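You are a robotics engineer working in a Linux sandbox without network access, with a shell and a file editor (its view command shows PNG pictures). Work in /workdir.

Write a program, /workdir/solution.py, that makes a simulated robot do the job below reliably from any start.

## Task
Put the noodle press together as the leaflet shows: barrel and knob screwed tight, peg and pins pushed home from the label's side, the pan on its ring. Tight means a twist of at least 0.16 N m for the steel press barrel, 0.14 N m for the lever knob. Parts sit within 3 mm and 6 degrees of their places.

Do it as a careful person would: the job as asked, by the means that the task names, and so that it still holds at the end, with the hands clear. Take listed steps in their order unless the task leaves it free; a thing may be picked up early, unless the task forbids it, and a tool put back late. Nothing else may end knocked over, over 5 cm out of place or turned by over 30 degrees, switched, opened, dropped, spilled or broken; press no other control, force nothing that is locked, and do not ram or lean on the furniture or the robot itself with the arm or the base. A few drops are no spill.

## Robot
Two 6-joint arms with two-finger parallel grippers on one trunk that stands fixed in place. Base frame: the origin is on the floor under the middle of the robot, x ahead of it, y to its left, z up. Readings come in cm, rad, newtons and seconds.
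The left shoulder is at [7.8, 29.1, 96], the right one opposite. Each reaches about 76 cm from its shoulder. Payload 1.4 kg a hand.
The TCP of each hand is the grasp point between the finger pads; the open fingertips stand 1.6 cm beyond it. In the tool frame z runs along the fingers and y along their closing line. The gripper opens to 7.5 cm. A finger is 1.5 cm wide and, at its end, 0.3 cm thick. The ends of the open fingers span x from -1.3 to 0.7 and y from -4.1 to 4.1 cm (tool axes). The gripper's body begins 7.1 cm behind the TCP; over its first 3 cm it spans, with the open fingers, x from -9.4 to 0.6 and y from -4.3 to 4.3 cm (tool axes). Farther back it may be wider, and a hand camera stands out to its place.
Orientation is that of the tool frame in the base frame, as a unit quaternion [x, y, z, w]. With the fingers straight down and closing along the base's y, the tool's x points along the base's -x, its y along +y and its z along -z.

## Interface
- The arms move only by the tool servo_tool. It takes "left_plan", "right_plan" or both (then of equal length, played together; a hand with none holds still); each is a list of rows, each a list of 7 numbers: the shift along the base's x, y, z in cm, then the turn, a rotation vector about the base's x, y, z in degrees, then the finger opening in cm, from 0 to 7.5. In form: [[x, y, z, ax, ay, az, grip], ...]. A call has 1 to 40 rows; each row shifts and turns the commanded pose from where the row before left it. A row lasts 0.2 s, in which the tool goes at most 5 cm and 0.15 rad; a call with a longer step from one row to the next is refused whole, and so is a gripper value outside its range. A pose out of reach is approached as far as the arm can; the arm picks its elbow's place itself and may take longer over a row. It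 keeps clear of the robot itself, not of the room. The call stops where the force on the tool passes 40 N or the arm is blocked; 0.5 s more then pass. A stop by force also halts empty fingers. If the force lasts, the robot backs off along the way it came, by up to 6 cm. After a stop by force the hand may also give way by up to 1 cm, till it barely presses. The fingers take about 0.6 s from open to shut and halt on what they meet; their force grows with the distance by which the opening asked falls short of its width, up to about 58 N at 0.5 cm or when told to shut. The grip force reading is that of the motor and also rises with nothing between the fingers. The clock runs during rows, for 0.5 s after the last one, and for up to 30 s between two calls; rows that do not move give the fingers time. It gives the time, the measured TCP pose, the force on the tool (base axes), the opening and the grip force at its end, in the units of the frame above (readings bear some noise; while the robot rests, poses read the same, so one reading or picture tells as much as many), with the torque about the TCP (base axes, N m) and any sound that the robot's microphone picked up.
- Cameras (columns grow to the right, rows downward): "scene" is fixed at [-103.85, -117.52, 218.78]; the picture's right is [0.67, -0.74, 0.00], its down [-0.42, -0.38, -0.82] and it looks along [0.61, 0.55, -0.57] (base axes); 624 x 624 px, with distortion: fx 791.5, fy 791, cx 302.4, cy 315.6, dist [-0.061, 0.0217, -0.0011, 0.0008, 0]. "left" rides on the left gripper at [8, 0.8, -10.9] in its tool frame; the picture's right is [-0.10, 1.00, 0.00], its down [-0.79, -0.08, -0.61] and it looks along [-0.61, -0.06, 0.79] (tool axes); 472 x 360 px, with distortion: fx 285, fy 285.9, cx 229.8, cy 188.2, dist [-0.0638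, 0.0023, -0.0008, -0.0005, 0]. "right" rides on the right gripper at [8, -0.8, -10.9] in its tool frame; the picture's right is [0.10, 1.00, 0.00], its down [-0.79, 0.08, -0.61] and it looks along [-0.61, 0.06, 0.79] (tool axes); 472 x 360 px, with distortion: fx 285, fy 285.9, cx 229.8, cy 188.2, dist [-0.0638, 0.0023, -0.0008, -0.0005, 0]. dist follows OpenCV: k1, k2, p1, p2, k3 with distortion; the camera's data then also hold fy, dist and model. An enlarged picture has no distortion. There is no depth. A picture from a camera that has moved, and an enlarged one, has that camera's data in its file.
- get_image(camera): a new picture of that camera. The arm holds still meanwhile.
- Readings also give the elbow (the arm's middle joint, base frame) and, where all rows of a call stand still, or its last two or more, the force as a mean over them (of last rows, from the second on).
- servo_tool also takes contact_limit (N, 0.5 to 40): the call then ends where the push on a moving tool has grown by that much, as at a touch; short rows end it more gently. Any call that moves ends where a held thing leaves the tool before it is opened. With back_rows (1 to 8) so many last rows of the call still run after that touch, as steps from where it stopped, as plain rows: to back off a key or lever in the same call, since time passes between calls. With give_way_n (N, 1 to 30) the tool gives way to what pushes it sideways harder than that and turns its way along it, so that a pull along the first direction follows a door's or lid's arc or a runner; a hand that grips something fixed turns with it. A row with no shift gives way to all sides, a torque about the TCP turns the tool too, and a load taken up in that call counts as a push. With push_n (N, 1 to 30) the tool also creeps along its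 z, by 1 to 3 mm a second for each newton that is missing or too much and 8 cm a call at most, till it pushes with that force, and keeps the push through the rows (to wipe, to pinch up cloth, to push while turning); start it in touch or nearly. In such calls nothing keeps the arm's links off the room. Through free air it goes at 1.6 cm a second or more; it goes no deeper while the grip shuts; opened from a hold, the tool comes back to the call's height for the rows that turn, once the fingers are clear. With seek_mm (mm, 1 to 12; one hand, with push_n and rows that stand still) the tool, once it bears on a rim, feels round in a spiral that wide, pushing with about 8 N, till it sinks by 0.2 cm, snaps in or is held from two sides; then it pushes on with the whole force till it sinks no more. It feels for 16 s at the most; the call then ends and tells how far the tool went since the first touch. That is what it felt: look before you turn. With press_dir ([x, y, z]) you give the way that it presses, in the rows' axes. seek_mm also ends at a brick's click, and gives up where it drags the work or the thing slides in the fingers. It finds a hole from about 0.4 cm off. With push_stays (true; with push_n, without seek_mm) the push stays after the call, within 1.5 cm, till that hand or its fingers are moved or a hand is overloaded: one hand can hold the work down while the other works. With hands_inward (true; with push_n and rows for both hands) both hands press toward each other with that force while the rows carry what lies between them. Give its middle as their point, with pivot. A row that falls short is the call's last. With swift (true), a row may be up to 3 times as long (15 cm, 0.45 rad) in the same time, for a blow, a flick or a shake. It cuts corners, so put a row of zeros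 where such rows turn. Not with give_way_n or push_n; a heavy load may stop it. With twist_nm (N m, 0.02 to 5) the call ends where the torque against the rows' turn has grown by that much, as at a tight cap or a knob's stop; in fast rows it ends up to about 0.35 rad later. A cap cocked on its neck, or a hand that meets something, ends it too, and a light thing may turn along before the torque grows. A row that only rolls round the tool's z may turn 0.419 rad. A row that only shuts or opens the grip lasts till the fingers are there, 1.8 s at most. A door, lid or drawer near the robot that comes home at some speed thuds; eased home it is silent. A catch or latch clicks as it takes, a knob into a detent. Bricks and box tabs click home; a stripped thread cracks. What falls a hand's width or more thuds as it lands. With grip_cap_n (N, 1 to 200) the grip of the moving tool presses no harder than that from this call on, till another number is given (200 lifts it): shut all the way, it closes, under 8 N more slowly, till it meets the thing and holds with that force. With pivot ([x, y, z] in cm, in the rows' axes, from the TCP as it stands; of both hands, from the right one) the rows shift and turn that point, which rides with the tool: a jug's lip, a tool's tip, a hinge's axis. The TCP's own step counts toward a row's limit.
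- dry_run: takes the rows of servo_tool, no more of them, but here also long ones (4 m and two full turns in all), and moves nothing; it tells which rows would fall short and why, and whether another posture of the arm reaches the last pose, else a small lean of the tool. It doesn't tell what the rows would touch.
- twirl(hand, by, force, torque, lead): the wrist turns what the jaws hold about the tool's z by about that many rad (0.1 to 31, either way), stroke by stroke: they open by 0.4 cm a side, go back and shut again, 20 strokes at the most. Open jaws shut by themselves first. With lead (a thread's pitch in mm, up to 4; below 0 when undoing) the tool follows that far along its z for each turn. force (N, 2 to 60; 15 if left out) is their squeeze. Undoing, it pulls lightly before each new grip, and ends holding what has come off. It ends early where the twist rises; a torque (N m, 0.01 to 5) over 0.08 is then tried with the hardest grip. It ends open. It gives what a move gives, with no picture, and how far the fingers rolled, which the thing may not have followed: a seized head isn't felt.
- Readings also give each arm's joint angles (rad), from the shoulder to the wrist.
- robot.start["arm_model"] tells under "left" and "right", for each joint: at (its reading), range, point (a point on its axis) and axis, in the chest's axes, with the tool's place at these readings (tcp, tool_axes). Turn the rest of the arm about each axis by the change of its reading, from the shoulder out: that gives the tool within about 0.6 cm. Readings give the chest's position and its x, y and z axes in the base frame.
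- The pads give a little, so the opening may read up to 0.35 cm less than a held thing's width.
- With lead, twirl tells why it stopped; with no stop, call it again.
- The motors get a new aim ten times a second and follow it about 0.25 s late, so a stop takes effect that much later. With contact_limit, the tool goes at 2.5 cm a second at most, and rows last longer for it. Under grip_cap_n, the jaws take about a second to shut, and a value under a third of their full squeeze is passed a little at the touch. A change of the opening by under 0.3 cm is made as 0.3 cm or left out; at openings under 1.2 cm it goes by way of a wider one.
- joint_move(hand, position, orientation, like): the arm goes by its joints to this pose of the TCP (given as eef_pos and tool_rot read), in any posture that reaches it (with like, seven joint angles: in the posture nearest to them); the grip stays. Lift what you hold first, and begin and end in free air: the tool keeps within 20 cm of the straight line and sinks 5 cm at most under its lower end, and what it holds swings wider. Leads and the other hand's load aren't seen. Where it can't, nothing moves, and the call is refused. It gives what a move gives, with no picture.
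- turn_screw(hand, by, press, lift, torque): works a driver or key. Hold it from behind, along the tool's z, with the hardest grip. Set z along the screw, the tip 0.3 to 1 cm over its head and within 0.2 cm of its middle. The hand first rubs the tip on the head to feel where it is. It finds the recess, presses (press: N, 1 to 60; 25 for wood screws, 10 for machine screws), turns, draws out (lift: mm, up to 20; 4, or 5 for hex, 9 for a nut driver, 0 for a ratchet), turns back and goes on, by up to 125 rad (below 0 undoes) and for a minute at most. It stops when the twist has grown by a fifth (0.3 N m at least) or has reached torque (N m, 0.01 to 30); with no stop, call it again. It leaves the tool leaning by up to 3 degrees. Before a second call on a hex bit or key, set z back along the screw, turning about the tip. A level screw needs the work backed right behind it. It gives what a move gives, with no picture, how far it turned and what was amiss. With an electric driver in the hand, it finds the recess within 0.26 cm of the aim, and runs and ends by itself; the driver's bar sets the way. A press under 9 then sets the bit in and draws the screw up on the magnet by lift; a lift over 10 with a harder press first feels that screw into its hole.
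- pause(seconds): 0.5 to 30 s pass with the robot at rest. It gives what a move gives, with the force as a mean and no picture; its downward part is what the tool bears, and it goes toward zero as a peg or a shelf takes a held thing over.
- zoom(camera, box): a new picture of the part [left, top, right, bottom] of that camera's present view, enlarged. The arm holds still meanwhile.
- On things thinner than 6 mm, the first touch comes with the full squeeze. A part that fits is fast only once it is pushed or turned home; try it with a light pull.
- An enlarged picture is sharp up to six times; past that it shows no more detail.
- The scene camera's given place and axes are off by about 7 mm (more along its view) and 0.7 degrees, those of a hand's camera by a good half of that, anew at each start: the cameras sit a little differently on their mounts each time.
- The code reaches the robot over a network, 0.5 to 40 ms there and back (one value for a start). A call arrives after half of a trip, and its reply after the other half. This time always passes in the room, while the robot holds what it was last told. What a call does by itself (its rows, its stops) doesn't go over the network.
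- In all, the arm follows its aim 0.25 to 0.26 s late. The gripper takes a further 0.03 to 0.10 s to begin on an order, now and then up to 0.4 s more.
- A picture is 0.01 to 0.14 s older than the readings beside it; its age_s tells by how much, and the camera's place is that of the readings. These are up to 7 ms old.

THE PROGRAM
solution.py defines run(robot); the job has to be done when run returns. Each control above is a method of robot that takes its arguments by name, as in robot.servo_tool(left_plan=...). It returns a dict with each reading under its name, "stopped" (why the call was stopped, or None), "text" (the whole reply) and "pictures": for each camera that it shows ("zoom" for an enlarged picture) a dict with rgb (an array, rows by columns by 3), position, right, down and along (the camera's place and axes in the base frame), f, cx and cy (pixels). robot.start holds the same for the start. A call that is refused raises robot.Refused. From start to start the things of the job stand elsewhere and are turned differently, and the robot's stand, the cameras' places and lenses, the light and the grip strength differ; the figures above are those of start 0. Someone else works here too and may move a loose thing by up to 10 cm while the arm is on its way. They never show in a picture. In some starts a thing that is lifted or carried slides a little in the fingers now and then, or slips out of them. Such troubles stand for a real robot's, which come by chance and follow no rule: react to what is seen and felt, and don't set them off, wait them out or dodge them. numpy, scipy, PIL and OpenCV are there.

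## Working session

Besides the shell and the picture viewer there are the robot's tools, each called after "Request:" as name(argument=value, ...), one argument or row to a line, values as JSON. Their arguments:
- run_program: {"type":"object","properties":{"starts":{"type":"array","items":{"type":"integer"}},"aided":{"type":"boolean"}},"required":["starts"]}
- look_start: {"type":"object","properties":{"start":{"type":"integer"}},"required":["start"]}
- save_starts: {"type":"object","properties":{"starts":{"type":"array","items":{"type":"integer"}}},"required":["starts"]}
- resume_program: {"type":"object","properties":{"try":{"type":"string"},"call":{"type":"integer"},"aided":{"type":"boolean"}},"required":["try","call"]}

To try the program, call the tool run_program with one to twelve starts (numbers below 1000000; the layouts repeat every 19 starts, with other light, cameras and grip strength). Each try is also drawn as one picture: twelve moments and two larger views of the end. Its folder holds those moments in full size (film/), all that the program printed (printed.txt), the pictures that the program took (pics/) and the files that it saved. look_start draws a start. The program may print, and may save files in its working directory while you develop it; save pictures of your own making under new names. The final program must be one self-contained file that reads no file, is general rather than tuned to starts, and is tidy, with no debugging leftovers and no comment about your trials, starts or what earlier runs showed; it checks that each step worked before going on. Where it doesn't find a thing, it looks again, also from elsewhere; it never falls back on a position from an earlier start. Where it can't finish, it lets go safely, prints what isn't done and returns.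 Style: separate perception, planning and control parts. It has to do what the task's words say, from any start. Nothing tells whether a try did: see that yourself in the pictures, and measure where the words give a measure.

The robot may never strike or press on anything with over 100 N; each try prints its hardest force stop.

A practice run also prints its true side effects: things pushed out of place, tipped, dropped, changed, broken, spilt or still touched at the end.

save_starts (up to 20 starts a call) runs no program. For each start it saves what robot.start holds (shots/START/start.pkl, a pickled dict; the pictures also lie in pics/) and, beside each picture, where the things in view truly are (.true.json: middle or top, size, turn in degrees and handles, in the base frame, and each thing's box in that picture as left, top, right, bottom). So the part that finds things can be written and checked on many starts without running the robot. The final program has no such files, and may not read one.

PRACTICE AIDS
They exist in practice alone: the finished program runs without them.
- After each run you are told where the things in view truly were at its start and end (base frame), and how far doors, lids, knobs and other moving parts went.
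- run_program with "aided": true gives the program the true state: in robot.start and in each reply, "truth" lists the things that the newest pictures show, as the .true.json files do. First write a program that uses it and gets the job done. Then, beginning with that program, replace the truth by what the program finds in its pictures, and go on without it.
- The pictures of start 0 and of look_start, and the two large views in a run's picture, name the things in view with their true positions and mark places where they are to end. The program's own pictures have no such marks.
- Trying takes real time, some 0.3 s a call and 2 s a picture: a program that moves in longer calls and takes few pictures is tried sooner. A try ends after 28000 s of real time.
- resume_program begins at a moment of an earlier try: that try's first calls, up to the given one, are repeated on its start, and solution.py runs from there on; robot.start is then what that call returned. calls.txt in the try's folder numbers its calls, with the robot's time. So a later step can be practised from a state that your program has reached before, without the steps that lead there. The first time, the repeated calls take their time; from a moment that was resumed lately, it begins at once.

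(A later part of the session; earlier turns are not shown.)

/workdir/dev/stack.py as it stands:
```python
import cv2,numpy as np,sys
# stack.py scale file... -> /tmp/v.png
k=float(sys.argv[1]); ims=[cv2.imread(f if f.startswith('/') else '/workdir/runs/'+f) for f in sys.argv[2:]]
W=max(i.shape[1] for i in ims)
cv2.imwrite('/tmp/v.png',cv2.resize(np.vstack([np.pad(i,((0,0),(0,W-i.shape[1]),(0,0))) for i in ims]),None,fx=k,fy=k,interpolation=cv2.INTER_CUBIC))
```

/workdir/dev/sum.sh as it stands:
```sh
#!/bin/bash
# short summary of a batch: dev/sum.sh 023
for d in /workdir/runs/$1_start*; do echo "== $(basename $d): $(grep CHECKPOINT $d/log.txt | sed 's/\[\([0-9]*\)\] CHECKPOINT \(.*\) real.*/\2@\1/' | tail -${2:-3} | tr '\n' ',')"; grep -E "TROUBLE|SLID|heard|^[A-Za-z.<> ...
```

Request:
run_program(
  starts=[57,58,59,60,61,62,63,64,65,66,67,68],
)

```text
start 57: the program ran to its end; ended at 2381 s after 1582 calls; force stops 0; side effects: none; picture: runs/035_start57/film.png
truly, at the start (base frame, cm): noodle press stand middle [52.9, 15.2, 83.9], turned -87.0 degrees; brass noodle die middle [61.3, 42.9, 75.2], turned -36.0 degrees; forked plunger middle [52.4, 40.0, 79.0], turned 163.0 degrees; press upright middle [55.1, -18.6, 82.5], turned 0.0 degrees; press upright middle [36.4, 24.6, 82.5], turned -130.0 degrees; head block middle [34.7, 3.2, 74.9], turned -87.0 degrees; press lever middle [28.0, 31.1, 75.3], turned 93.0 degrees; long wooden peg middle [29.9, 10.4, 74.6], turned -104.0 degrees; red-headed steel pin middle [30.4, -24.8, 74.6], turned -137.0 degrees; red-headed steel pin middle [56.5, -25.8, 74.6], turned 82.0 degrees; small noodle pan middle [44.7, 57.0, 76.0], turned -162.0 degrees; steel press barrel middle [38.3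, 40.7, 76.5], turned 119.0 degrees; lever knob middle [63.6, -7.6, 75.7], turned -87.0 degrees; pin rest middle [34.5, -10.0, 75.0], turned -90.0 degrees; slotted block middle [52.0, -7.0, 75.3], turned -90.0 degrees
truly, at the end (base frame, cm): noodle press stand middle [43.1, 24.1, 83.9], turned -160.0 degrees; brass noodle die middle [39.3, 22.7, 85.9], turned -40.0 degrees; forked plunger middle [39.3, 22.7, 90.0], turned -161.0 degrees; press upright middle [51.5, 28.9, 91.0], turned 20.0 degrees; press upright middle [52.7, 25.5, 91.0], turned -160.0 degrees; head block middle [52.1, 27.2, 98.4], turned 19.0 degrees; press lever middle [40.0, 23.0, 93.8], turned -161.0 degrees; long wooden peg middle [51.8, 27.9, 84.0], turned -160.0 degrees; red-headed steel pin middle [39.4, 22.6, 93.7], turned -161.0 degrees; red-headed steel pin middle [51.8, 27.9, 93.8], turned -160.0 degrees; small noodle pan middle [37.8, 26.1, 77.6], turned -161.0 degrees; steel press barrel middle [39.3, 22.7, 89.0], turned 150.0 degrees; lever knob middle [28.2, 18.9, 95.8], turned -77.0 degrees
END 1582 12

start 58: the program ran to its end; ended at 2195 s after 1467 calls; force stops 0; side effects: none; picture: runs/035_start58/film.png
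truly, at the start (base frame, cm): noodle press stand middle [54.1, 26.9, 83.9], turned 94.0 degrees; brass noodle die middle [31.6, 51.6, 75.2], turned -62.0 degrees; forked plunger middle [60.4, 7.5, 79.0], turned 64.0 degrees; press upright middle [31.9, -4.3, 82.5], turned -28.0 degrees; press upright middle [65.6, -12.3, 82.5], turned -102.0 degrees; head block middle [67.7, 1.0, 74.9], turned -164.0 degrees; press lever middle [34.5, 22.0, 75.3], turned -109.0 degrees; long wooden peg middle [44.8, 1.9, 74.6], turned 5.0 degrees; red-headed steel pin middle [55.4, -13.0, 74.6], turned -114.0 degrees; red-headed steel pin middle [49.3, -20.5, 74.6], turned -123.0 degrees; small noodle pan middle [59.0, 62.0, 76.0], turned 5.0 degrees; steel press barrel middle [44.6, 49.3, 76.5], turned -71.0 degrees; lever knob middle [40.3, -18.2, 75.7], turned -148.0 degrees; pin rest middle [39.5, -5.0, 75.0], turned -90.0 degrees; slotted block middle [57.0, -2.0, 75.3], turned -90.0 degrees
truly, at the end (base frame, cm): noodle press stand middle [42.1, 22.9, 83.9], turned -158.0 degrees; brass noodle die middle [38.3, 21.4, 85.9], turned -158.0 degrees; forked plunger middle [38.3, 21.4, 90.0], turned 21.0 degrees; press upright middle [51.6, 24.8, 91.0], turned 22.0 degrees; press upright middle [50.2, 28.1, 91.0], turned 22.0 degrees; head block middle [50.9, 26.4, 98.4], turned 21.0 degrees; press lever middle [39.0, 21.7, 93.8], turned -159.0 degrees; long wooden peg middle [50.5, 27.3, 84.0], turned -158.0 degrees; red-headed steel pin middle [38.4, 21.3, 93.8], turned -158.0 degrees; red-headed steel pin middle [50.6, 27.1, 93.8], turned -158.0 degrees; small noodle pan middle [37.0, 24.8, 77.6], turned -158.0 degrees; steel press barrel middle [38.3, 21.4, 89.0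], turned -7.0 degrees; lever knob middle [27.4, 17.2, 95.8], turned -59.0 degrees
END 1467 12

start 59: the program ran to its end; ended at 2392 s after 1418 calls; force stops 0; side effects: none; picture: runs/035_start59/film.png
truly, at the start (base frame, cm): noodle press stand middle [55.0, 10.3, 83.9], turned 77.0 degrees; brass noodle die middle [32.2, 25.0, 75.2], turned 68.0 degrees; forked plunger middle [30.9, 52.9, 79.0], turned 44.0 degrees; press upright middle [32.6, 5.9, 82.5], turned -73.0 degrees; press upright middle [46.2, -36.0, 82.5], turned 36.0 degrees; head block middle [61.0, -27.3, 74.9], turned -173.0 degrees; press lever middle [25.9, 15.4, 75.3], turned -88.0 degrees; long wooden peg middle [41.1, -16.1, 74.6], turned -170.0 degrees; red-headed steel pin middle [32.6, -17.0, 75.6], turned -72.0 degrees; red-headed steel pin middle [50.1, -24.4, 74.6], turned -1.0 degrees; small noodle pan middle [51.7, 45.6, 76.0], turned -160.0 degrees; steel press barrel middle [33.2, 42.6, 76.5], turned -13.0 degrees; lever knob middle [61.9, -13.1, 75.7], turned 88.0 degrees; pin rest middle [33.1, -16.8, 75.0], turned -72.0 degrees; slotted block middle [52.0, -12.0, 75.3], turned -90.0 degrees
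truly, at the end (base frame, cm): noodle press stand middle [41.7, 23.2, 83.9], turned -159.0 degrees; brass noodle die middle [37.9, 21.8, 85.9], turned 21.0 degrees; forked plunger middle [37.9, 21.8, 90.0], turned 20.0 degrees; press upright middle [51.2, 24.9, 91.0], turned 21.0 degrees; press upright middle [49.9, 28.3, 91.0], turned 21.0 degrees; head block middle [50.5, 26.6, 98.4], turned -159.0 degrees; press lever middle [38.6, 22.1, 93.8], turned -160.0 degrees; red-headed steel pin middle [37.9, 21.9, 93.8], turned -160.0 degrees; small noodle pan middle [36.3, 25.2, 77.6], turned -159.0 degrees; steel press barrel middle [37.9, 21.8, 89.0], turned 98.0 degrees; lever knob middle [26.9, 17.8, 95.8], turned -67.0 degrees
Stuck('no view for the left camera')
END 1418 12

start 60: the program ran to its end; ended at 2303 s after 1705 calls; force stops 0; side effects: none; picture: runs/035_start60/film.png
truly, at the start (base frame, cm): noodle press stand middle [55.5, 28.0, 83.9], turned -90.0 degrees; brass noodle die middle [36.5, 18.5, 75.2], turned -77.0 degrees; forked plunger middle [68.1, 19.8, 79.0], turned 118.0 degrees; press upright middle [69.3, 3.5, 82.5], turned -97.0 degrees; press upright middle [31.9, 8.1, 82.5], turned 28.0 degrees; head block middle [54.7, -10.1, 74.9], turned -9.0 degrees; press lever middle [43.8, 26.5, 75.3], turned -84.0 degrees; long wooden peg middle [46.8, -6.8, 74.6], turned 14.0 degrees; red-headed steel pin middle [39.0, 0.0, 75.6], turned -90.0 degrees; red-headed steel pin middle [32.6, -10.9, 74.6], turned -98.0 degrees; small noodle pan middle [48.6, 65.1, 76.0], turned 111.0 degrees; steel press barrel middle [38.1, 50.5, 76.5], turned 31.0 degrees; lever knob middle [40.3, -13.6, 75.7], turned -7.0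 degrees; pin rest middle [39.5, 0.0, 75.0], turned -90.0 degrees; slotted block middle [57.0, 3.0, 75.3], turned -90.0 degrees
truly, at the end (base frame, cm): noodle press stand middle [41.9, 24.1, 83.9], turned -162.0 degrees; brass noodle die middle [38.1, 22.8, 85.9], turned -42.0 degrees; forked plunger middle [38.1, 22.8, 90.0], turned -163.0 degrees; press upright middle [50.4, 28.7, 91.0], turned -162.0 degrees; press upright middle [51.5, 25.3, 91.0], turned 18.0 degrees; head block middle [51.0, 27.0, 98.4], turned -162.0 degrees; press lever middle [38.9, 23.0, 93.8], turned -162.0 degrees; long wooden peg middle [50.7, 27.8, 84.0], turned -162.0 degrees; red-headed steel pin middle [50.8, 27.6, 93.8], turned -162.0 degrees; red-headed steel pin middle [38.1, 22.8, 93.8], turned -162.0 degrees; small noodle pan middle [36.7, 26.5, 77.6], turned -162.0 degrees; steel press barrel middle [38.1, 22.8, 89.0], turned 165.0 degrees; lever knob middle [27.0, 19.2, 95.8], turned 161.0 degrees; pin rest middle [39.5, 0.0, 75.0], turned -90.0 degrees; slotted block middle [57.0, 3.0, 75.3], turned -90.0 degrees
Stuck('no view for the left camera')
END 1705 12

start 61: the program ran to its end; ended at 2030 s after 1227 calls; force stops 0; side effects: none; picture: runs/035_start61/film.png
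truly, at the start (base frame, cm): noodle press stand middle [49.9, 6.5, 83.9], turned 117.0 degrees; brass noodle die middle [47.2, 28.9, 75.2], turned -36.0 degrees; forked plunger middle [25.8, 5.2, 79.0], turned -130.0 degrees; press upright middle [55.0, -24.9, 82.5], turned 10.0 degrees; press upright middle [67.6, -25.1, 82.5], turned 175.0 degrees; head block middle [52.3, -33.3, 74.9], turned -176.0 degrees; press lever middle [32.6, 46.9, 75.3], turned 112.0 degrees; long wooden peg middle [35.9, -16.0, 75.6], turned -96.0 degrees; red-headed steel pin middle [34.8, -38.3, 74.6], turned -176.0 degrees; red-headed steel pin middle [43.8, -16.3, 74.6], turned -180.0 degrees; small noodle pan middle [56.5, 48.5, 76.0], turned -84.0 degrees; steel press barrel middle [63.4, 32.7, 76.5], turned 82.0 degrees; pin rest middle [34.5, -20.9, 75.0], turned -96.0 degrees; slotted block middle [52.0, -17.0, 75.3], turned -90.0 degrees
truly, at the end (base frame, cm): noodle press stand middle [42.0, 24.1, 83.9], turned -160.0 degrees; brass noodle die middle [38.3, 22.7, 85.9], turned 140.0 degrees; forked plunger middle [38.3, 22.7, 90.0], turned 20.0 degrees; press upright middle [50.4, 29.0, 91.0], turned 20.0 degrees; press upright middle [51.6, 25.6, 91.0], turned -160.0 degrees; head block middle [51.0, 27.3, 98.4], turned -160.0 degrees; press lever middle [39.0, 23.0, 93.8], turned -160.0 degrees; long wooden peg middle [50.7, 28.0, 84.0], turned -160.0 degrees; red-headed steel pin middle [50.8, 27.9, 93.8], turned -160.0 degrees; red-headed steel pin middle [38.4, 22.6, 93.8], turned 19.0 degrees; small noodle pan middle [36.9, 26.4, 77.6], turned -161.0 degrees; steel press barrel middle [38.3, 22.7, 89.0], turned 15.0 degrees; lever knob middle [27.3, 18.8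, 95.8], turned -6.0 degrees; pin rest middle [34.6, -20.9, 75.0], turned -96.0 degrees
END 1227 12

start 62: the program ran to its end; ended at 1543 s after 1057 calls; force stops 0; side effects: none; picture: runs/035_start62/film.png
truly, at the start (base frame, cm): noodle press stand middle [58.1, 21.0, 83.9], turned 87.0 degrees; brass noodle die middle [32.1, 48.2, 75.2], turned 176.0 degrees; forked plunger middle [68.6, 52.8, 79.0], turned -170.0 degrees; press upright middle [48.6, 2.2, 82.5], turned 148.0 degrees; press upright middle [44.9, 10.2, 82.5], turned -44.0 degrees; head block middle [75.1, -16.1, 74.9], turned -87.0 degrees; press lever middle [36.7, 17.8, 75.3], turned -97.0 degrees; long wooden peg middle [29.6, -6.4, 74.6], turned 47.0 degrees; red-headed steel pin middle [46.3, -18.7, 74.6], turned 14.0 degrees; red-headed steel pin middle [53.6, -29.9, 74.6], turned -36.0 degrees; small noodle pan middle [49.4, 53.7, 76.0], turned -57.0 degrees; steel press barrel middle [32.6, 55.8, 76.5], turned 177.0 degrees; lever knob middle [38.5, -29.4, 75.7], turned -91.0 degrees; pin rest middle [39.5, -10.0, 75.0], turned -90.0 degrees; slotted block middle [57.0, -7.0, 75.3], turned -90.0 degrees
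truly, at the end (base frame, cm): noodle press stand middle [42.1, 23.2, 83.9], turned -159.0 degrees; brass noodle die middle [38.4, 21.8, 85.9], turned -160.0 degrees; forked plunger middle [38.4, 21.8, 90.0], turned -158.0 degrees; press upright middle [51.7, 25.0, 91.0], turned -159.0 degrees; press upright middle [50.5, 33.1, 82.1], turned -159.0 degrees; head block middle [75.1, -16.1, 74.9], turned -87.0 degrees; press lever middle [49.9, 45.2, 75.3], turned 10.0 degrees; long wooden peg middle [29.6, -6.4, 74.6], turned 47.0 degrees; red-headed steel pin middle [46.3, -18.7, 74.6], turned 14.0 degrees; red-headed steel pin middle [53.6, -29.9, 74.6], turned -36.0 degrees; small noodle pan middle [49.4, 53.7, 76.0], turned -57.0 degrees; steel press barrel middle [38.4, 21.8, 89.0], turned 171.0 degrees; lever knob middle [38.5, -29.4, 75.7], turned -91.0 degrees
Stuck('no way to take the upright')
END 1057 4

start 63: the program ran to its end; ended at 1052 s after 686 calls; force stops 0; side effects: none; picture: runs/035_start63/film.png
truly, at the start (base frame, cm): noodle press stand middle [52.0, 23.8, 83.9], turned -94.0 degrees; brass noodle die middle [28.7, 19.8, 75.2], turned 119.0 degrees; forked plunger middle [36.1, 65.8, 79.0], turned -17.0 degrees; press upright middle [29.2, -4.5, 82.5], turned 93.0 degrees; press upright middle [49.9, -11.5, 82.5], turned -154.0 degrees; head block middle [74.6, -9.6, 74.9], turned -159.0 degrees; press lever middle [37.8, 44.0, 75.3], turned 91.0 degrees; long wooden peg middle [32.8, -21.0, 74.6], turned 119.0 degrees; red-headed steel pin middle [36.2, 21.8, 74.6], turned 150.0 degrees; red-headed steel pin middle [52.3, -20.3, 74.6], turned -78.0 degrees; small noodle pan middle [64.8, 61.7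, 76.0], turned -74.0 degrees; steel press barrel middle [31.5, 57.5, 76.5], turned -113.0 degrees; lever knob middle [36.6, -28.8, 75.7], turned 76.0 degrees; pin rest middle [34.5, -5.0, 75.0], turned -90.0 degrees; slotted block middle [52.0, -2.0, 75.3], turned -90.0 degrees
truly, at the end (base frame, cm): noodle press stand middle [42.5, 24.5, 83.9], turned -164.0 degrees; brass noodle die middle [38.6, 23.3, 85.9], turned 135.0 degrees; forked plunger middle [38.6, 23.3, 90.0], turned 16.0 degrees; press upright middle [52.1, 25.4, 91.0], turned -164.0 degrees; press upright middle [51.1, 28.9, 91.0], turned -164.0 degrees; head block middle [74.6, -9.6, 74.9], turned -159.0 degrees; press lever middle [43.1, 53.1, 74.9], turned 128.0 degrees; long wooden peg middle [51.4, 27.8, 84.0], turned -164.0 degrees; red-headed steel pin middle [30.8, 78.7, 74.7], turned -25.0 degrees; red-headed steel pin middle [52.3, -20.3, 74.6], turned -78.0 degrees; small noodle pan middle [64.8, 61.7, 76.0], turned -74.0 degrees; steel press barrel middle [38.6, 23.3, 89.0], turned 19.0 degrees; lever knob middle [36.6, -28.8, 75.7], turned 76.0 degrees
Stuck('no way to take the lever')
END 686 6

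start 64: the program ran to its end; ended at 1879 s after 1129 calls; force stops 0; side effects: none; picture: runs/035_start64/film.png
truly, at the start (base frame, cm): noodle press stand middle [54.3, 26.0, 83.9], turned -91.0 degrees; brass noodle die middle [48.4, 45.5, 75.2], turned -9.0 degrees; forked plunger middle [38.1, 58.0, 79.0], turned 164.0 degrees; press upright middle [67.1, -22.0, 82.5], turned 57.0 degrees; press upright middle [29.6, -11.0, 82.5], turned 147.0 degrees; head block middle [73.2, -7.9, 74.9], turned -122.0 degrees; press lever middle [34.8, 23.2, 75.3], turned -128.0 degrees; long wooden peg middle [34.6, 6.2, 75.6], turned -76.0 degrees; red-headed steel pin middle [40.8, -24.2, 74.6], turned -149.0 degrees; red-headed steel pin middle [25.4, 5.2, 74.6], turned 16.0 degrees; small noodle pan middle [71.0, 60.3, 76.0], turned 163.0 degrees; steel press barrel middle [39.7, 42.1, 76.5], turned 150.0 degrees; lever knob middle [40.4, -16.3, 75.7], turned -119.0 degrees; pin rest middle [34.9, 1.1, 75.0], turned -76.0 degrees; slotted block middle [52.0, -2.0, 75.3], turned -90.0 degrees
truly, at the end (base frame, cm): noodle press stand middle [42.1, 24.1, 83.9], turned -162.0 degrees; brass noodle die middle [38.3, 22.9, 85.9], turned -163.0 degrees; forked plunger middle [38.3, 22.9, 90.0], turned -164.0 degrees; press upright middle [50.7, 28.7, 91.0], turned 18.0 degrees; press upright middle [51.7, 25.2, 91.0], turned -163.0 degrees; head block middle [51.2, 27.0, 98.4], turned -163.0 degrees; press lever middle [39.0, 23.2, 93.8], turned -163.0 degrees; long wooden peg middle [51.0, 27.6, 84.0], turned -162.0 degrees; red-headed steel pin middle [38.4, 22.8, 93.7], turned -163.0 degrees; red-headed steel pin middle [50.9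, 27.7, 93.8], turned -162.0 degrees; small noodle pan middle [37.2, 26.4, 77.6], turned -162.0 degrees; steel press barrel middle [38.3, 22.9, 89.0], turned -133.0 degrees; lever knob middle [27.1, 19.5, 95.8], turned -50.0 degrees; slotted block middle [52.0, -2.0, 75.3], turned -90.0 degrees
Stuck('no view for the left camera')
END 1129 12

start 65: the program ran to its end; ended at 3293 s after 1878 calls; force stops 0; side effects: none; picture: runs/035_start65/film.png
truly, at the start (base frame, cm): noodle press stand middle [53.6, 27.5, 83.9], turned -64.0 degrees; brass noodle die middle [55.8, 51.9, 75.2], turned 43.0 degrees; forked plunger middle [30.3, 50.0, 79.0], turned 106.0 degrees; press upright middle [56.8, -14.9, 82.5], turned -55.0 degrees; press upright middle [39.6, -3.2, 82.5], turned -72.0 degrees; head block middle [70.3, -6.4, 74.9], turned -94.0 degrees; press lever middle [31.9, 32.7, 75.3], turned -111.0 degrees; long wooden peg middle [27.1, 11.2, 74.6], turned 22.0 degrees; red-headed steel pin middle [37.4, -11.4, 74.6], turned 77.0 degrees; red-headed steel pin middle [45.4, -12.7, 74.6], turned 23.0 degrees; small noodle pan middle [64.1, 70.0, 76.0], turned 15.0 degrees; steel press barrel middle [35.1, 60.7, 76.5], turned -120.0 degrees; lever knob middle [37.0, -18.4, 75.7], turned 77.0 degrees; pin rest middle [34.5, 0.0, 75.0], turned -90.0 degrees; slotted block middle [45.7, 0.6, 75.3], turned -70.0 degrees
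truly, at the end (base frame, cm): noodle press stand middle [42.7, 23.8, 83.9], turned -160.0 degrees; brass noodle die middle [39.0, 22.4, 85.9], turned 19.0 degrees; forked plunger middle [39.0, 22.4, 90.0], turned 21.0 degrees; press upright middle [51.0, 28.8, 91.0], turned 20.0 degrees; press upright middle [52.3, 25.4, 91.0], turned 20.0 degrees; head block middle [51.6, 27.1, 98.4], turned -159.0 degrees; press lever middle [39.7, 22.7, 93.8], turned -159.0 degrees; long wooden peg middle [51.4, 27.7, 84.0], turned -159.0 degrees; red-headed steel pin middle [51.3, 27.8, 93.8], turned -159.0 degrees; red-headed steel pin middle [39.0, 22.2, 93.8], turned -160.0 degrees; small noodle pan middle [64.1, 70.0, 76.0], turned 15.0 degrees; steel press barrel middle [39.0, 22.4, 89.0], turned -159.0 degrees; lever knob middle [-0.4, 17.0, 6.1], turned -66.0 degrees
Stuck("can't find the knob")
END 1878 10

start 66: the program ran to its end; ended at 2929 s after 1870 calls; force stops 0; side effects: none; picture: runs/035_start66/film.png
truly, at the start (base frame, cm): noodle press stand middle [54.4, 28.2, 83.9], turned -91.0 degrees; brass noodle die middle [58.7, 52.4, 75.2], turned -169.0 degrees; forked plunger middle [41.3, 37.8, 79.0], turned -4.0 degrees; press upright middle [69.9, 16.9, 82.5], turned 119.0 degrees; press upright middle [68.6, 23.1, 82.5], turned -12.0 degrees; head block middle [53.1, -12.0, 74.9], turned 174.0 degrees; press lever middle [36.4, 55.6, 75.3], turned 81.0 degrees; long wooden peg middle [46.5, -14.6, 74.6], turned -12.0 degrees; red-headed steel pin middle [33.7, -14.1, 74.6], turned 108.0 degrees; red-headed steel pin middle [33.7, -5.1, 74.6], turned -165.0 degrees; small noodle pan middle [54.1, 71.3, 76.0], turned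 -75.0 degrees; steel press barrel middle [66.9, 55.2, 76.5], turned 18.0 degrees; lever knob middle [34.3, 20.0, 75.7], turned 87.0 degrees; pin rest middle [39.5, 0.0, 75.0], turned -90.0 degrees; slotted block middle [57.0, 3.0, 75.3], turned -90.0 degrees
truly, at the end (base frame, cm): noodle press stand middle [42.2, 22.0, 83.9], turned -169.0 degrees; brass noodle die middle [38.2, 21.2, 85.9], turned -170.0 degrees; forked plunger middle [38.3, 21.2, 90.0], turned 11.0 degrees; press upright middle [51.1, 25.5, 91.0], turned 11.0 degrees; press upright middle [51.8, 22.0, 91.0], turned 11.0 degrees; head block middle [49.3, -8.8, 74.9], turned 55.0 degrees; press lever middle [38.9, 21.4, 93.8], turned -169.0 degrees; long wooden peg middle [51.4, 24.5, 84.0], turned -169.0 degrees; red-headed steel pin middle [51.3, 24.4, 93.8], turned -169.0 degrees; red-headed steel pin middle [38.3, 21.0, 93.8], turned -169.0 degrees; small noodle pan middle [54.1, 71.3, 76.0], turned -75.0 degrees; steel press barrel middle [38.2, 21.2, 89.0], turned -71.0 degrees; lever knob middle [46.9, 58.6, 75.7], turned 111.0 degrees
Halted('stopped in row 6 (right hand): the held thing left the tool; the commanded pose is now the measured one')
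END 1870 9

start 67: the program ran to its end; ended at 1963 s after 1215 calls; force stops 0; side effects: none; picture: runs/035_start67/film.png
truly, at the start (base frame, cm): noodle press stand middle [53.1, 27.5, 83.9], turned 90.0 degrees; brass noodle die middle [31.7, 48.5, 75.2], turned -51.0 degrees; forked plunger middle [63.6, 47.4, 79.0], turned 168.0 degrees; press upright middle [40.0, 9.2, 82.5], turned 103.0 degrees; press upright middle [54.6, -24.5, 82.5], turned 16.0 degrees; head block middle [63.7, -16.4, 74.9], turned -133.0 degrees; press lever middle [27.2, 18.1, 75.3], turned -90.0 degrees; long wooden peg middle [34.9, 4.3, 74.6], turned 93.0 degrees; red-headed steel pin middle [36.9, -7.7, 75.6], turned -83.0 degrees; red-headed steel pin middle [37.7, -20.0, 74.6], turned 109.0 degrees; small noodle pan middle [50.0, 58.2, 76.0], turned -89.0 degrees; steel press barrel middle [39.1, 32.8, 76.5], turned 110.0 degrees; lever knob middle [47.2, -16.0, 75.7], turned -63.0 degrees; pin rest middle [37.4, -7.7, 75.0], turned -83.0 degrees; slotted block middle [52.0, -2.0, 75.3], turned -90.0 degrees
truly, at the end (base frame, cm): noodle press stand middle [42.8, 23.4, 83.9], turned -156.0 degrees; brass noodle die middle [39.1, 21.8, 85.9], turned -156.0 degrees; forked plunger middle [39.1, 21.8, 90.0], turned -157.0 degrees; press upright middle [52.2, 25.6, 91.0], turned -156.0 degrees; press upright middle [50.7, 28.9, 91.0], turned 24.0 degrees; head block middle [51.5, 27.3, 98.4], turned -156.0 degrees; press lever middle [39.8, 22.1, 93.8], turned -157.0 degrees; long wooden peg middle [51.2, 27.9, 84.0], turned -156.0 degrees; red-headed steel pin middle [51.1, 28.0, 93.8], turned -156.0 degrees; red-headed steel pin middle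 [39.2, 21.7, 93.8], turned -156.0 degrees; small noodle pan middle [37.2, 25.4, 77.6], turned -157.0 degrees; steel press barrel middle [39.1, 21.8, 89.0], turned -104.0 degrees; lever knob middle [28.3, 17.2, 95.8], turned 166.0 degrees
END 1215 12

start 68: the program ran to its end; ended at 1886 s after 1168 calls; force stops 0; side effects: none; picture: runs/035_start68/film.png
truly, at the start (base frame, cm): noodle press stand middle [45.0, 14.5, 83.9], turned -91.0 degrees; brass noodle die middle [57.7, 25.8, 75.2], turned -74.0 degrees; forked plunger middle [43.8, 43.6, 79.0], turned -164.0 degrees; press upright middle [54.1, -23.5, 82.5], turned 98.0 degrees; press upright middle [58.1, 7.4, 82.5], turned -131.0 degrees; head block middle [42.3, -28.3, 74.9], turned 106.0 degrees; press lever middle [30.4, 21.6, 75.3], turned -93.0 degrees; long wooden peg middle [36.0, -10.5, 74.6], turned 25.0 degrees; red-headed steel pin middle [59.1, -30.1, 74.6], turned 117.0 degrees; red-headed steel pin middle [20.0, -13.0, 74.6], turned -176.0 degrees; small noodle pan middle [35.3, 57.0, 76.0], turned 131.0 degrees; steel press barrel middle [62.8, 41.6, 76.5], turned 130.0 degrees; lever knob middle [57.2, -16.5, 75.7], turned -39.0 degrees; pin rest middle [29.5, -15.0, 75.0], turned -90.0 degrees
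truly, at the end (base frame, cm): noodle press stand middle [42.2, 23.4, 83.9], turned -160.0 degrees; brass noodle die middle [38.5, 22.1, 85.9], turned 80.0 degrees; forked plunger middle [38.5, 22.1, 90.0], turned -161.0 degrees; press upright middle [50.6, 28.3, 91.0], turned -160.0 degrees; press upright middle [51.8, 24.9, 91.0], turned -160.0 degrees; head block middle [51.2, 26.6, 98.4], turned 20.0 degrees; press lever middle [39.1, 22.3, 93.8], turned -161.0 degrees; long wooden peg middle [50.9, 27.3, 84.0], turned -160.0 degrees; red-headed steel pin middle [50.9, 27.3, 93.8], turned -160.0 degrees; red-headed steel pin middle [38.5, 21.9, 93.8], turned -161.0 degrees; small noodle pan middle [37.0, 25.5, 77.6], turned -161.0 degrees; steel press barrel middle [38.5, 22.1, 89.0], turned -41.0 degrees; lever knob middle [27.4, 18.2, 95.8], turned 56.0 degrees; noodle press leaflet middle [76.5, 13.1, 87.3], turned -89.0 degrees
Stuck('no view for the left camera')
END 1168 12
```

```bash
cd /workdir
ls runs/035_start57 | grep -v "^fit_\|^ck_"; bash dev/sum.sh 035 2 14 130
```

```text
calls.txt
film
film.png
log.txt
moves.pkl
pics
printed.txt
snap_1581_end.jpg
solution.py
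== 035_start57: knob@1517,pan@1575,
[115] SLID peg 0.81 1.01 [-0.27  0.04  0.43 -0.    0.06 -0.  ] down [-0.22  0.    0.98]
[660] TROUBLE the peg is off its seat
[933] TROUBLE the lever does not go in
[1231] TROUBLE the fork pin is off its seat
== 035_start58: knob@1391,pan@1461,
[80] SLID lever 0.81 1.25 [ 0.15 -0.02  0.47 -0.01 -0.05 -0.  ] down [0.49 0.   0.87]
[641] SLID peg 0.71 0.73 [ 0.26  0.01 -0.65 -0.    0.01 -0.  ] down [ 0.76 -0.    0.65]
[862] TROUBLE the lever is off its seat
[1152] TROUBLE the stand is not where it was
[1403] SLID pan 0.54 1.24 [-0.33 -0.15  0.19 -0.05 -0.05  0.02] down [ 0.63 -0.    0.78]
== 035_start59: knob@1337,pan@1417,
[147] TROUBLE stopped in row 6 (left hand): the held thing left the tool; the commanded pose is now the measured one
[192] SLID lever 0.86 0.89 [ 0.3   0.03  0.11  0.02 -0.04 -0.  ] down [0.32 0.01 0.95]
[550] TROUBLE stopped in row 6 (left hand): the held thing left the tool; the commanded pose is now the measured one
[828] SLID pin 0.77 2.48 [-0.62  0.05  0.73 -0.    0.33 -0.  ] down [ 0.16 -0.01  0.99]
[853] SLID pin 0.61 0.71 [ 0.28  0.01 -0.6  -0.01 -0.02 -0.01] down [ 0.66 -0.5   0.56]
[937] !! ['heard: thud'] stopped in row 9 (right hand): the held thing left the tool; the commanded pose is now the measured one
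[937] TROUBLE stopped in row 9 (right hand): the held thing left the tool; the commanded pose is now the measured one
[1301] TROUBLE the knob is off its seat
[1352] SLID pan 0.61 0.92 [ 0.2  -0.04 -0.   -0.01 -0.07 -0.01] down [ 0.5  -0.    0.87]
[1390] TROUBLE the pan is off its seat
<run_path>.Stuck: no view for the left camera
== 035_start60: knob@1646,pan@1704,
[1020] TROUBLE the pivot pin does not go in
[1028] SLID pin 0.66 0.74 [ 0.1   0.   -0.07  0.04 -0.1   0.03] down [ 0.37 -0.88  0.32]
[1367] SLID pin 0.69 0.74 [ 0.3  -0.02 -0.66 -0.01  0.01 -0.01] down [0.76 0.02 0.65]
[1654] SLID pan 0.7 0.8 [ 0.23 -0.06 -0.57 -0.01 -0.05  0.01] down [ 0.5  -0.02  0.87]
<run_path>.Stuck: no view for the left camera
== 035_start61: knob@1181,pan@1220,
[325] SLID upright 0.63 2.94 [-0.03 -0.06  0.01 -0.14 -0.02  0.11] down [ 0.62 -0.17  0.76]
[612] TROUBLE the peg is off its seat
[816] TROUBLE stopped in row 1 (right hand): the held thing left the tool; the commanded pose is now the measured one
[820] TROUBLE the pin is not where it was
[852] TROUBLE missed the pin
[864] SLID pin 0.71 0.82 [-0.1   0.02 -0.6  -0.02  0.02 -0.05] down [0.31 0.01 0.95]
[1193] SLID pan 0.56 0.91 [-0.2   0.03  0.52 -0.01 -0.07 -0.02] down [ 0.5  -0.    0.86]
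== 035_start62: plunger@331,first upright@368,
[267] TROUBLE stopped in row 6 (left hand): the held thing left the tool; the commanded pose is now the measured one
[592] TROUBLE the second upright does not go in
[871] TROUBLE the second upright is not in the press
[914] TROUBLE the upright is not where it was
[1035] TROUBLE can't find the upright
[1051] TROUBLE no way to take the upright
[1052] TROUBLE no way to take the upright
[1053] TROUBLE no way to take the upright
[1054] TROUBLE no way to take the upright
[1055] TROUBLE no way to take the upright
[1056] TROUBLE no way to take the upright
<run_path>.Stuck: no way to take the upright
== 035_start63: second upright@446,peg@648,
[659] TROUBLE stopped in row 6 (left hand): the held thing left the tool; the commanded pose is now the measured one
[676] TROUBLE no way to take the lever
[677] TROUBLE no way to take the lever
[678] TROUBLE no way to take the lever
[679] TROUBLE no way to take the lever
[680] TROUBLE no way to take the lever
[681] TROUBLE no way to take the lever
[682] TROUBLE no way to take the lever
[683] TROUBLE no way to take the lever
[684] TROUBLE no way to take the lever
<run_path>.Stuck: no way to take the lever
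== 035_start64: knob@1065,pan@1128,
[109] TROUBLE the stand is not where it was
[456] SLID upright 0.78 0.93 [ 0.71  0.06 -0.12 -0.    0.01 -0.01] down [0.75 0.03 0.66]
[602] SLID lever 0.74 0.98 [-0.55  0.04  0.62  0.01  0.03 -0.01] down [0.5  0.   0.87]
[1026] TROUBLE the knob is off its seat
[1078] SLID pan 0.55 0.86 [-0.53  0.04  0.13 -0.06 -0.02  0.06] down [0.77 0.01 0.64]
<run_path>.Stuck: no view for the left camera
== 035_start65: fork pin@841,head block@898,
[161] TROUBLE the stand is not where it was
[399] SLID upright 0.83 1.14 [ 0.16  0.02 -0.14  0.    0.07  0.  ] down [0.93 0.01 0.36]
[610] SLID lever 0.75 1.93 [ 0.16  0.04  0.31 -0.01 -0.09  0.01] down [0.49 0.   0.87]
[852] SLID head 0.78 1.05 [-0.66  0.02  0.75  0.01  0.09 -0.01] down [ 0.76 -0.01  0.66]
[928] SLID knob 0.53 1.12 [ 0.38  0.03 -0.25  0.06 -0.46  0.01] down [0.01 0.   1.  ]
[936] TROUBLE the knob is not where it was
[958] TROUBLE the knob is not where it was
[1019] !! ['heard: thud'] None
[1025] TROUBLE the knob has left the fingers
[1040] TROUBLE the knob is not in the press
[1160] TROUBLE can't find the knob
[1280] TROUBLE can't find the knob
[1400] TROUBLE can't find the knob
[1519] TROUBLE can't find the knob
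== 035_start66: pivot pin@1080,fork pin@1193,
[655] SLID lever 0.72 0.9 [ 0.1   0.05  0.03 -0.   -0.05  0.  ] down [0.5  0.01 0.87]
[1031] TROUBLE stopped in row 1 (left hand): the arm was blocked (hand on something outside); the commanded pose is now the measur
[1104] TROUBLE stopped in row 6 (left hand): the held thing left the tool; the commanded pose is now the measured one
[1231] TROUBLE stopped in row 26 (right hand): the held thing left the tool; the commanded pose is now the measured one
[1263] TROUBLE stopped in row 7 (right hand): the held thing left the tool; the commanded pose is now the measured one
[1362] TROUBLE no grasp of the head reaches the press
[1438] TROUBLE no grasp of the head reaches the press
[1515] TROUBLE no grasp of the head reaches the press
[1591] TROUBLE no grasp of the head reaches the press
[1667] TROUBLE no grasp of the head reaches the press
[1744] TROUBLE no grasp of the head reaches the press
[1818] TROUBLE no grasp of the head reaches the press
[1832] SLID head 0.8 0.91 [ 0.54  0.01  0.5  -0.01 -0.04  0.01] down [0.49 0.   0.87]
[1847] TROUBLE stopped in row 6 (right hand): the held thing left the tool; the commanded pose is now the measured one
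== 035_start67: knob@1163,pan@1209,
[1122] TROUBLE the knob is off its seat
[1175] SLID pan 0.42 1.57 [-0.56  0.09  1.14 -0.03 -0.07  0.  ] down [0.65 0.01 0.76]
== 035_start68: knob@1108,pan@1167,
[127] TROUBLE out of the left arm's reach
[391] TROUBLE the left arm has not arrived
[478] SLID peg 0.83 0.82 [-0.37  0.04  0.2  -0.    0.05 -0.  ] down [-0.39  0.    0.92]
[588] SLID lever 0.75 0.85 [ 0.05  0.05  0.21  0.03 -0.03 -0.01] down [0.34 0.   0.94]
[1136] SLID pan 0.63 1.1 [ 0.03  0.01  0.06 -0.   -0.09  0.  ] down [-0.66 -0.01  0.76]
<run_path>.Stuck: no view for the left camera
```

```bash
cd /workdir; cat dev/lg.sh; bash dev/lg.sh 035_start62 368 470 "" 150 | grep -v set_aim | head -70
```

```text
#!/bin/bash
# log excerpt: dev/lg.sh 027_start40 from to [grep] [cut]
awk -F'[][]' -v a=$2 -v b=$3 '$2>=a && $2<=b' /workdir/runs/$1/log.txt | grep -E "${4:-.}" | sed -E 's/ +/ /g; s/\[ /[/g; s/ \]/]/g; s/([ [-])0\./\1./g' | cut -c1-${5:-170}
[368] measure [(0.68, 989), (0.77, 972)] stand [-.02 -.06 .06 . -. .] part [-.02 .03 .05 . -. -.] slack [.05 . -.06 . . -.] guides [. . .]
[368] inspect first upright .77 [-.05 .01 .05] [.14 -.21 -.03]
[368] CHECKPOINT first upright real 771 s
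[368] fetch second upright left 1.79 [. -.5 -.87]
[372] refind upright .57 156 [.03 -.05 -.02 .]
[372] refind upright .57 156 [.03 -.05 -.02 .]
[372] refind upright .57 156 [.03 -.05 -.02 .]
[375] grip upright left 3.92 [-.08 .04 -.04 . . .]
[376] line up second upright .79
[383] hold upright .62 .5 [-.03 -.01 .39 -. .01 -.01] down [-.53 .01 .85]
[383] measure [(0.62, 647), (0.68, 1029)] stand [-.03 -.12 .07 . -. .] part [-.33 .01 .43 . .01 .01] slack [.07 -.08 -.19 . -. .] guides [. . .]
[391] measure [(0.62, 1186), (0.68, 1925)] stand [.01 .01 .11 . -. .] part [-.01 -. .02 . -. .] slack [.1 -.05 -.23 . -. .] guides [. . .]
[391] miss [.09 -.01 .03] [.21 -.22 -.25] line [.27 -.03 -.96]
[392] feel -.39 .0 [-.22 .05 3.39]
[393] feel -.26 .0 [-.27 .09 3.26]
[394] feel .03 0 [-.27 .07 2.97]
[395] feel .04 .19 [-.27 .08 2.96]
[396] feel .07 .36 [-.23 .08 2.93]
[397] stirred .11 [-.26 .08 2.89]
[397] inserted second upright False False short by 2.89
[404] measure [(0.64, 744), (0.7, 825)] stand [-.02 .01 .01 . -. -.] part [-.01 -. . . -. .] slack [.05 -.15 -.12 . -. .] guides [. . .]
[410] measure [(0.59, 1456), (0.71, 1661)] stand [-.02 .05 .03 . . .] part [-. -.01 . . -. .] slack [.08 -.13 -.09 . -. -.] guides [. . .]
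[410] miss [.01 -.03 .] [.35 .02 .61] line [.27 -.02 -.96]
[411] feel -.36 0 [-.13 -.01 3.36]
[412] feel -.34 .0 [-.13 -.04 3.34]
[413] feel -.03 0 [-.06 -.02 3.03]
[414] feel .12 .05 [-.02 -.05 2.88]
[415] feel .12 .25 [.01 .02 2.88]
[416] feel .17 .4 [.02 .02 2.83]
[417] stirred .19 [-. -. 2.81]
[417] inserted second upright False False short by 2.81
[424] measure [(0.62, 786), (0.7, 820)] stand [.03 -.01 .03 . -. .] part [.05 .01 -.02 -. -. -.] slack [.06 -.09 .09 -. -. -.] guides [. . .]
[436] measure [(0.62, 1624), (0.64, 1637)] stand [-. .01 .01 . -. .] part [-.02 -. .01 -. -. -.] slack [.04 -.13 .13 -. . -.] guides [. . .]
[436] miss [-.19 .13 -.06] [1.15 2.5 .85] line [.27 -.02 -.96]
[447] measure [(0.59, 1602), (0.63, 1639)] stand [.03 -.01 .05 . -. -.] part [.01 .01 -.02 . -. .] slack [-.04 -.06 .08 -. . .] guides [. . .]
[447] miss [-.05 -.04 -.01] [.54 -.33 .28] line [.27 -.02 -.96]
[448] feel -.16 .0 [-.21 . 3.16]
[449] feel -.04 .08 [-.17 .05 3.04]
[450] feel -.01 .25 [-.18 .04 3.01]
[451] feel .01 .44 [-.18 .01 2.99]
[452] stirred .04 [-.17 .15 2.96]
[452] inserted second upright False False short by 2.96
[460] measure [(0.65, 716), (0.79, 789)] stand [-.04 -.07 .02 . -. -.] part [-.24 .06 .43 -.01 -. -.01] slack [.19 -.16 .04 -. -. -.] guides [. . .]
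[466] measure [(0.65, 1432), (0.72, 1560)] stand [. .01 .06 . -. -.] part [.02 -.01 -.06 -. -. -.] slack [.19 -.12 . -. -.01 -.] guides [. . .]
[466] miss [-.05 -.02 -.01] [.51 .01 .53] line [.27 -.02 -.96]
[467] feel -.29 0 [-.11 .04 3.29]
[468] feel -.23 .0 [-.15 . 3.23]
[469] feel -.1 .07 [-.13 -.04 3.1]
[470] feel -.06 .23 [-.04 .06 3.06]
```

```bash
cd /workdir && bash dev/lg.sh 035_start62 470 875 "stirred|inserted|TROUBLE|push|hold|inspect|line up|!!" 150 | head -60; grep -n "def stand_shape" -A32 src/a_geometry.py; grep -n "def upright_shape" -A12 src/a_geometry.py; ls runs/035_start62/fit_04[0-6]*
```

```text
[472] stirred -.05 [-.09 -.01 3.05]
[472] inserted second upright False False short by 3.05
[499] stirred -.1 [-.11 .07 3.1]
[499] inserted second upright False False short by 3.1
[528] stirred -.02 [-.25 1.45 3.02]
[528] inserted second upright False False short by 3.02
[548] stirred -.1 [-.08 .37 3.1]
[548] inserted second upright False False short by 3.1
[583] stirred -.06 [-.28 -.22 3.06]
[583] inserted second upright False False short by 3.06
[592] TROUBLE the second upright does not go in
[593] line up second upright .62
[600] hold upright .73 .06 [-.01 -.01 .05 . -. -.01] down [-.61 .03 .79]
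[611] stirred -.09 [-.12 .94 3.09]
[611] inserted second upright False False short by 3.09
[664] stirred .0 [-.21 -.02 3.]
[664] inserted second upright False False short by 3.0
[701] stirred .07 [-.12 -.08 2.93]
[701] inserted second upright False False short by 2.93
[741] stirred .04 [-.16 .38 2.96]
[741] inserted second upright False False short by 2.96
[810] stirred -.06 [-.38 1.28 3.06]
[810] inserted second upright False False short by 3.06
[835] push .0 at [.14 -.2 1.24] [-.52 -.02 .16] F [-8.01 -.75 .8]
[836] push .0 at [.14 -.24 .15] [-.27 -.15 .27] F [-.23 -.88 2.1]
[837] push 3.8 at [1.15 -.73 -1.68] [-1.35 -2.32 .28] F [-.84 -1.07 2.2]
[838] push .0 at [.29 -.35 -.52] [-.63 -.39 .11] F [1.09 -1.06 -3.3]
[839] push 1.9 at [.31 -.45 -.91] [-.87 -.84 .27] F [7.6 -1.98 -2.1]
[840] push 1.9 at [.26 -.42 -.84] [-.84 -.64 .07] F [.56 -.21 -3.7]
[841] push 2.2 at [.25 -.43 -.84] [-.85 -.7 .18] F [-1.44 -.94 -2.3]
[842] push 2.5 at [.27 -.42 -.85] [-.83 -.78 .28] F [-.73 -.79 -2.5]
[843] push 2.7 at [.26 -.41 -.84] [-.85 -.72 .21] F [-1.2 -2. -2.1]
[844] push 3.1 at [.26 -.43 -.86] [-.95 -.71 .2] F [-2.98 -.77 -.9]
[845] push 3.3 at [.29 -.44 -.89] [-1.02 -.7 .1] F [-.86 -1.38 -1.6]
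[846] push 3.3 at [.28 -.46 -.91] [-1.11 -.62 -.03] F [-.14 -.37 -2.5]
[847] push 3.3 at [.28 -.51 -.9] [-1.09 -.82 .36] F [-1.54 -.37 -2.5]
[848] push 3.3 at [.26 -.52 -.91] [-1.14 -.66 .14] F [-.93 .36 -1.3]
[849] push 3.2 at [.17 -.47 -.86] [-1.01 -.51 .13] F [-4.49 .03 -1.]
[850] push 3.4 at [.15 -.53 -.87] [-1.14 -.48 .15] F [-2.2 .96 -1.4]
[851] push 3.6 at [.15 -.52 -.88] [-1.13 -.48 .14] F [-2.55 .89 -2.5]
[852] push 3.7 at [.14 -.6 -.91] [-1.3 -.47 .19] F [-3.32 . -1.1]
[853] push 3.7 at [.13 -.63 -.92] [-1.32 -.48 .21] F [-3.55 .52 -.5]
[854] push 3.5 at [.13 -.63 -.92] [-1.32 -.47 .21] F [-3.12 .25 -1.6]
[855] push 3.5 at [.13 -.63 -.92] [-1.33 -.47 .21] F [-2.81 .23 -1.6]
[856] push 3.4 at [.14 -.63 -.93] [-1.34 -.48 .21] F [-1.65 -.65 -2.6]
[857] push 3.2 at [.12 -.64 -.93] [-1.38 -.37 .03] F [-.79 .74 -1.3]
[858] push 3.1 at [.16 -.64 -.93] [-1.32 -.64 .44] F [-1.52 1.34 -3.2]
[858] inserted second upright True True short by -.93
[865] inspect second upright .19 [.31 1.72 -.87] [-1.38 -1.34 -8.03]
[868] inspect second upright .22 [1.16 .98 -.35] [.84 -1.28 -4.3]
[871] inspect second upright .22 [.23 1.7 1.03] [.07 5.71 -.65]
[871] TROUBLE the second upright is not in the press
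211:def stand_shape():
212-    s = Shape().box(-15, 15, -7.5, 7.5, 0, 1.4).box(-14, 14, -4, 4, 7.15, 11.4)
213-    s.box(-11.5, -7.95, -0.9, 0.9, 11.4, 18.4).box(-11.5, -10.86, -0.9, 0.9, 18.4, 19.85)
214-    s.loop(at_height(hexagon(5.15, 4), 11.4))
215-    s.loop([(-5.45, -4, 7.7), (1.6, -4, 7.7), (1.6, -4, 10.55), (-5.45, -4, 10.55)])
216-    for side in (1, -1):
217-        s.prism([(-6.15, 1.4), (6.15, 1.4), (4.05, 7.15), (-4.05, 7.15)], side * 10.38, side * 12.9, axis=0)
218-        s.loop(at_height(oblong(-11.53, -7.47, side * 0.97, side * 2.63), 11.4))
219-        s.ring((-9.5, side * 4, 9.9), 0.43, axis=1)
220-    return s
221-
222-
223-def upright_shape():
224-    s = Shape().box(-2, 2, -0.8, 0.8, 0.15, 15).box(-1.2, 1.2, -0.8, 0.8, 15, 16.85)
225-    for y, z in itertools.product((-0.8, 0.8), (1.5, 11.3)):
226-        s.ring((0, y, z), 0.43, axis=1)
227-    return s
228-
229-
230-def plunger_shape():
231-    s = Shape().lathe([(1.75, 0.1), (1.75, 7.5)], [0, 1])
232-    for side in (1, -1):
233-        s.box(-1.3, 1.3, side * 0.95, side * 1.75, 6.9, 10.1).ring((0, side * 1.75, 8.8), 0.43, axis=1)
234-    return s
235-
236-
237-def lever_shape():
238-    thick = [(10.5, 0), (-13.42, 0), (-14.05, 0.63), (-14.05, 1.97), (-13.42, 2.6), (2.75, 2.6), (10.5, 1.6)]
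239-    s = Shape().prism(thick[1:] + [(14.05, 1.6), (14.05, 0)], -0.9, 0.9, axis=1, solid=False)
240-    s.prism(thick, -0.9, 0.9, axis=1, edges=False).box(10.5, 14.05, -0.9, 0.9, 0, 1.6, edges=False)
241-    s.lathe([(0.3, 1.6), (0.3, 2.55)], [1], at=(12.45, 0, 0))
242-    arc = np.linspace(-np.pi / 2, np.pi / 2, 6)
243-    for y in (-0.9, 0.9):
223:def upright_shape():
224-    s = Shape().box(-2, 2, -0.8, 0.8, 0.15, 15).box(-1.2, 1.2, -0.8, 0.8, 15, 16.85)
225-    for y, z in itertools.product((-0.8, 0.8), (1.5, 11.3)):
226-        s.ring((0, y, z), 0.43, axis=1)
227-    return s
228-
229-
230-def plunger_shape():
231-    s = Shape().lathe([(1.75, 0.1), (1.75, 7.5)], [0, 1])
232-    for side in (1, -1):
233-        s.box(-1.3, 1.3, side * 0.95, side * 1.75, 6.9, 10.1).ring((0, side * 1.75, 8.8), 0.43, axis=1)
234-    return s
235-
runs/035_start62/fit_0404_upright.jpg
runs/035_start62/fit_0410_upright.jpg
runs/035_start62/fit_0424_upright.jpg
runs/035_start62/fit_0436_upright.jpg
runs/035_start62/fit_0447_upright.jpg
runs/035_start62/fit_0460_upright.jpg
runs/035_start62/fit_0466_upright.jpg
```

```bash
cd /workdir && bash dev/lg.sh 035_start62 500 530 "" 150 | grep -v set_aim; echo; bash dev/lg.sh 035_start62 790 835 "" 150 | grep -v set_aim; ls runs/035_start62/fit_08*; python3 dev/stack.py 0.9 035_start62/fit_0410_upright.jpg 035_start62/fit_0447_upright.jpg
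```

```text
[506] measure [(0.68, 650), (0.78, 732)] stand [.01 -.03 -.05 . . -.] part [.02 .02 . -.01 . -.01] slack [.03 -.23 -.18 -. -. .] guides [. . .]
[514] measure [(0.64, 1333), (0.77, 1480)] stand [.01 -.01 -. . . -.] part [.01 -. -. -. -. .] slack [.01 -.18 -.1 -. -. -.] guides [. . .]
[514] miss [-.02 .05 -.01] [-.35 -.38 -.26] line [.27 -.02 -.96]
[515] feel -.27 .0 [-.13 -.08 3.27]
[516] feel -.26 .0 [-.13 -.08 3.26]
[517] feel -.22 .0 [-.12 -.1 3.22]
[518] feel -.21 .0 [-.13 -.08 3.21]
[519] feel -.2 .0 [-.12 -.11 3.2]
[520] feel -.19 .0 [-.11 -.1 3.19]
[521] feel -.19 .0 [-.11 .16 3.19]
[522] feel -.18 .0 [-.15 .36 3.18]
[523] feel -.18 .0 [-.13 .41 3.18]
[524] feel -.15 .0 [-.13 .58 3.15]
[525] feel -.15 .0 [-.15 .81 3.15]
[526] feel -.13 .18 [-.16 .94 3.13]
[528] stirred -.02 [-.25 1.45 3.02]
[528] inserted second upright False False short by 3.02

[796] measure [(0.56, 1387), (0.46, 1827)] stand [-.05 -.01 -.25 . .02 -.] part [-. -.01 .01 -. -. .01] slack [.46 -.52 -.12 -. .01 .01] guides [. . .
[796] miss [.04 .01 .01] [-.72 -2.39 .11] line [.27 -.01 -.96]
[797] feel -.23 0 [-.22 -.08 3.23]
[798] feel -.16 .0 [-.19 -.06 3.16]
[799] feel -.16 .0 [-.2 .02 3.16]
[800] feel -.15 .19 [-.23 .07 3.15]
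[801] feel -.15 .0 [-.24 .07 3.15]
[802] feel -.16 .0 [-.19 .19 3.16]
[803] feel -.16 .0 [-.19 .22 3.16]
[804] feel -.17 .0 [-.22 .32 3.17]
[805] feel -.16 .0 [-.24 .36 3.16]
[806] feel -.15 .0 [-.25 .52 3.15]
[807] feel -.16 .0 [-.27 .63 3.16]
[808] feel -.15 .19 [-.27 .71 3.15]
[810] stirred -.06 [-.38 1.28 3.06]
[810] inserted second upright False False short by 3.06
[817] measure [(0.55, 858), (0.48, 645)] stand [.67 .11 .08 . . -.] part [.07 -.04 .28 .02 .03 -.] slack [-.16 -.24 -.07 -.01 .01 -.] guides [. . .]
[829] measure [(0.53, 1681), (0.4, 1520)] stand [-.03 .03 .12 . . -.] part [.02 -. -.02 . . -.] slack [-.04 -.04 -.03 -. -. .] guides [. . .]
[829] miss [.03 .03 .01] [-.33 1.12 -.97] line [.27 -.02 -.96]
[830] feel -.19 0 [-.09 -.02 3.19]
[831] feel -.18 .0 [-.09 -.03 3.18]
[832] feel .09 0 [-.03 -.03 2.91]
[833] feel .16 .13 [-. -.03 2.84]
[834] feel .5 0 [.08 -.03 2.5]
[835] push .0 at [.14 -.2 1.24] [-.52 -.02 .16] F [-8.01 -.75 .8]
runs/035_start62/fit_0817_upright.jpg
runs/035_start62/fit_0829_upright.jpg
runs/035_start62/fit_0865_upright.jpg
runs/035_start62/fit_0868_upright.jpg
runs/035_start62/fit_0871_upright.jpg
```

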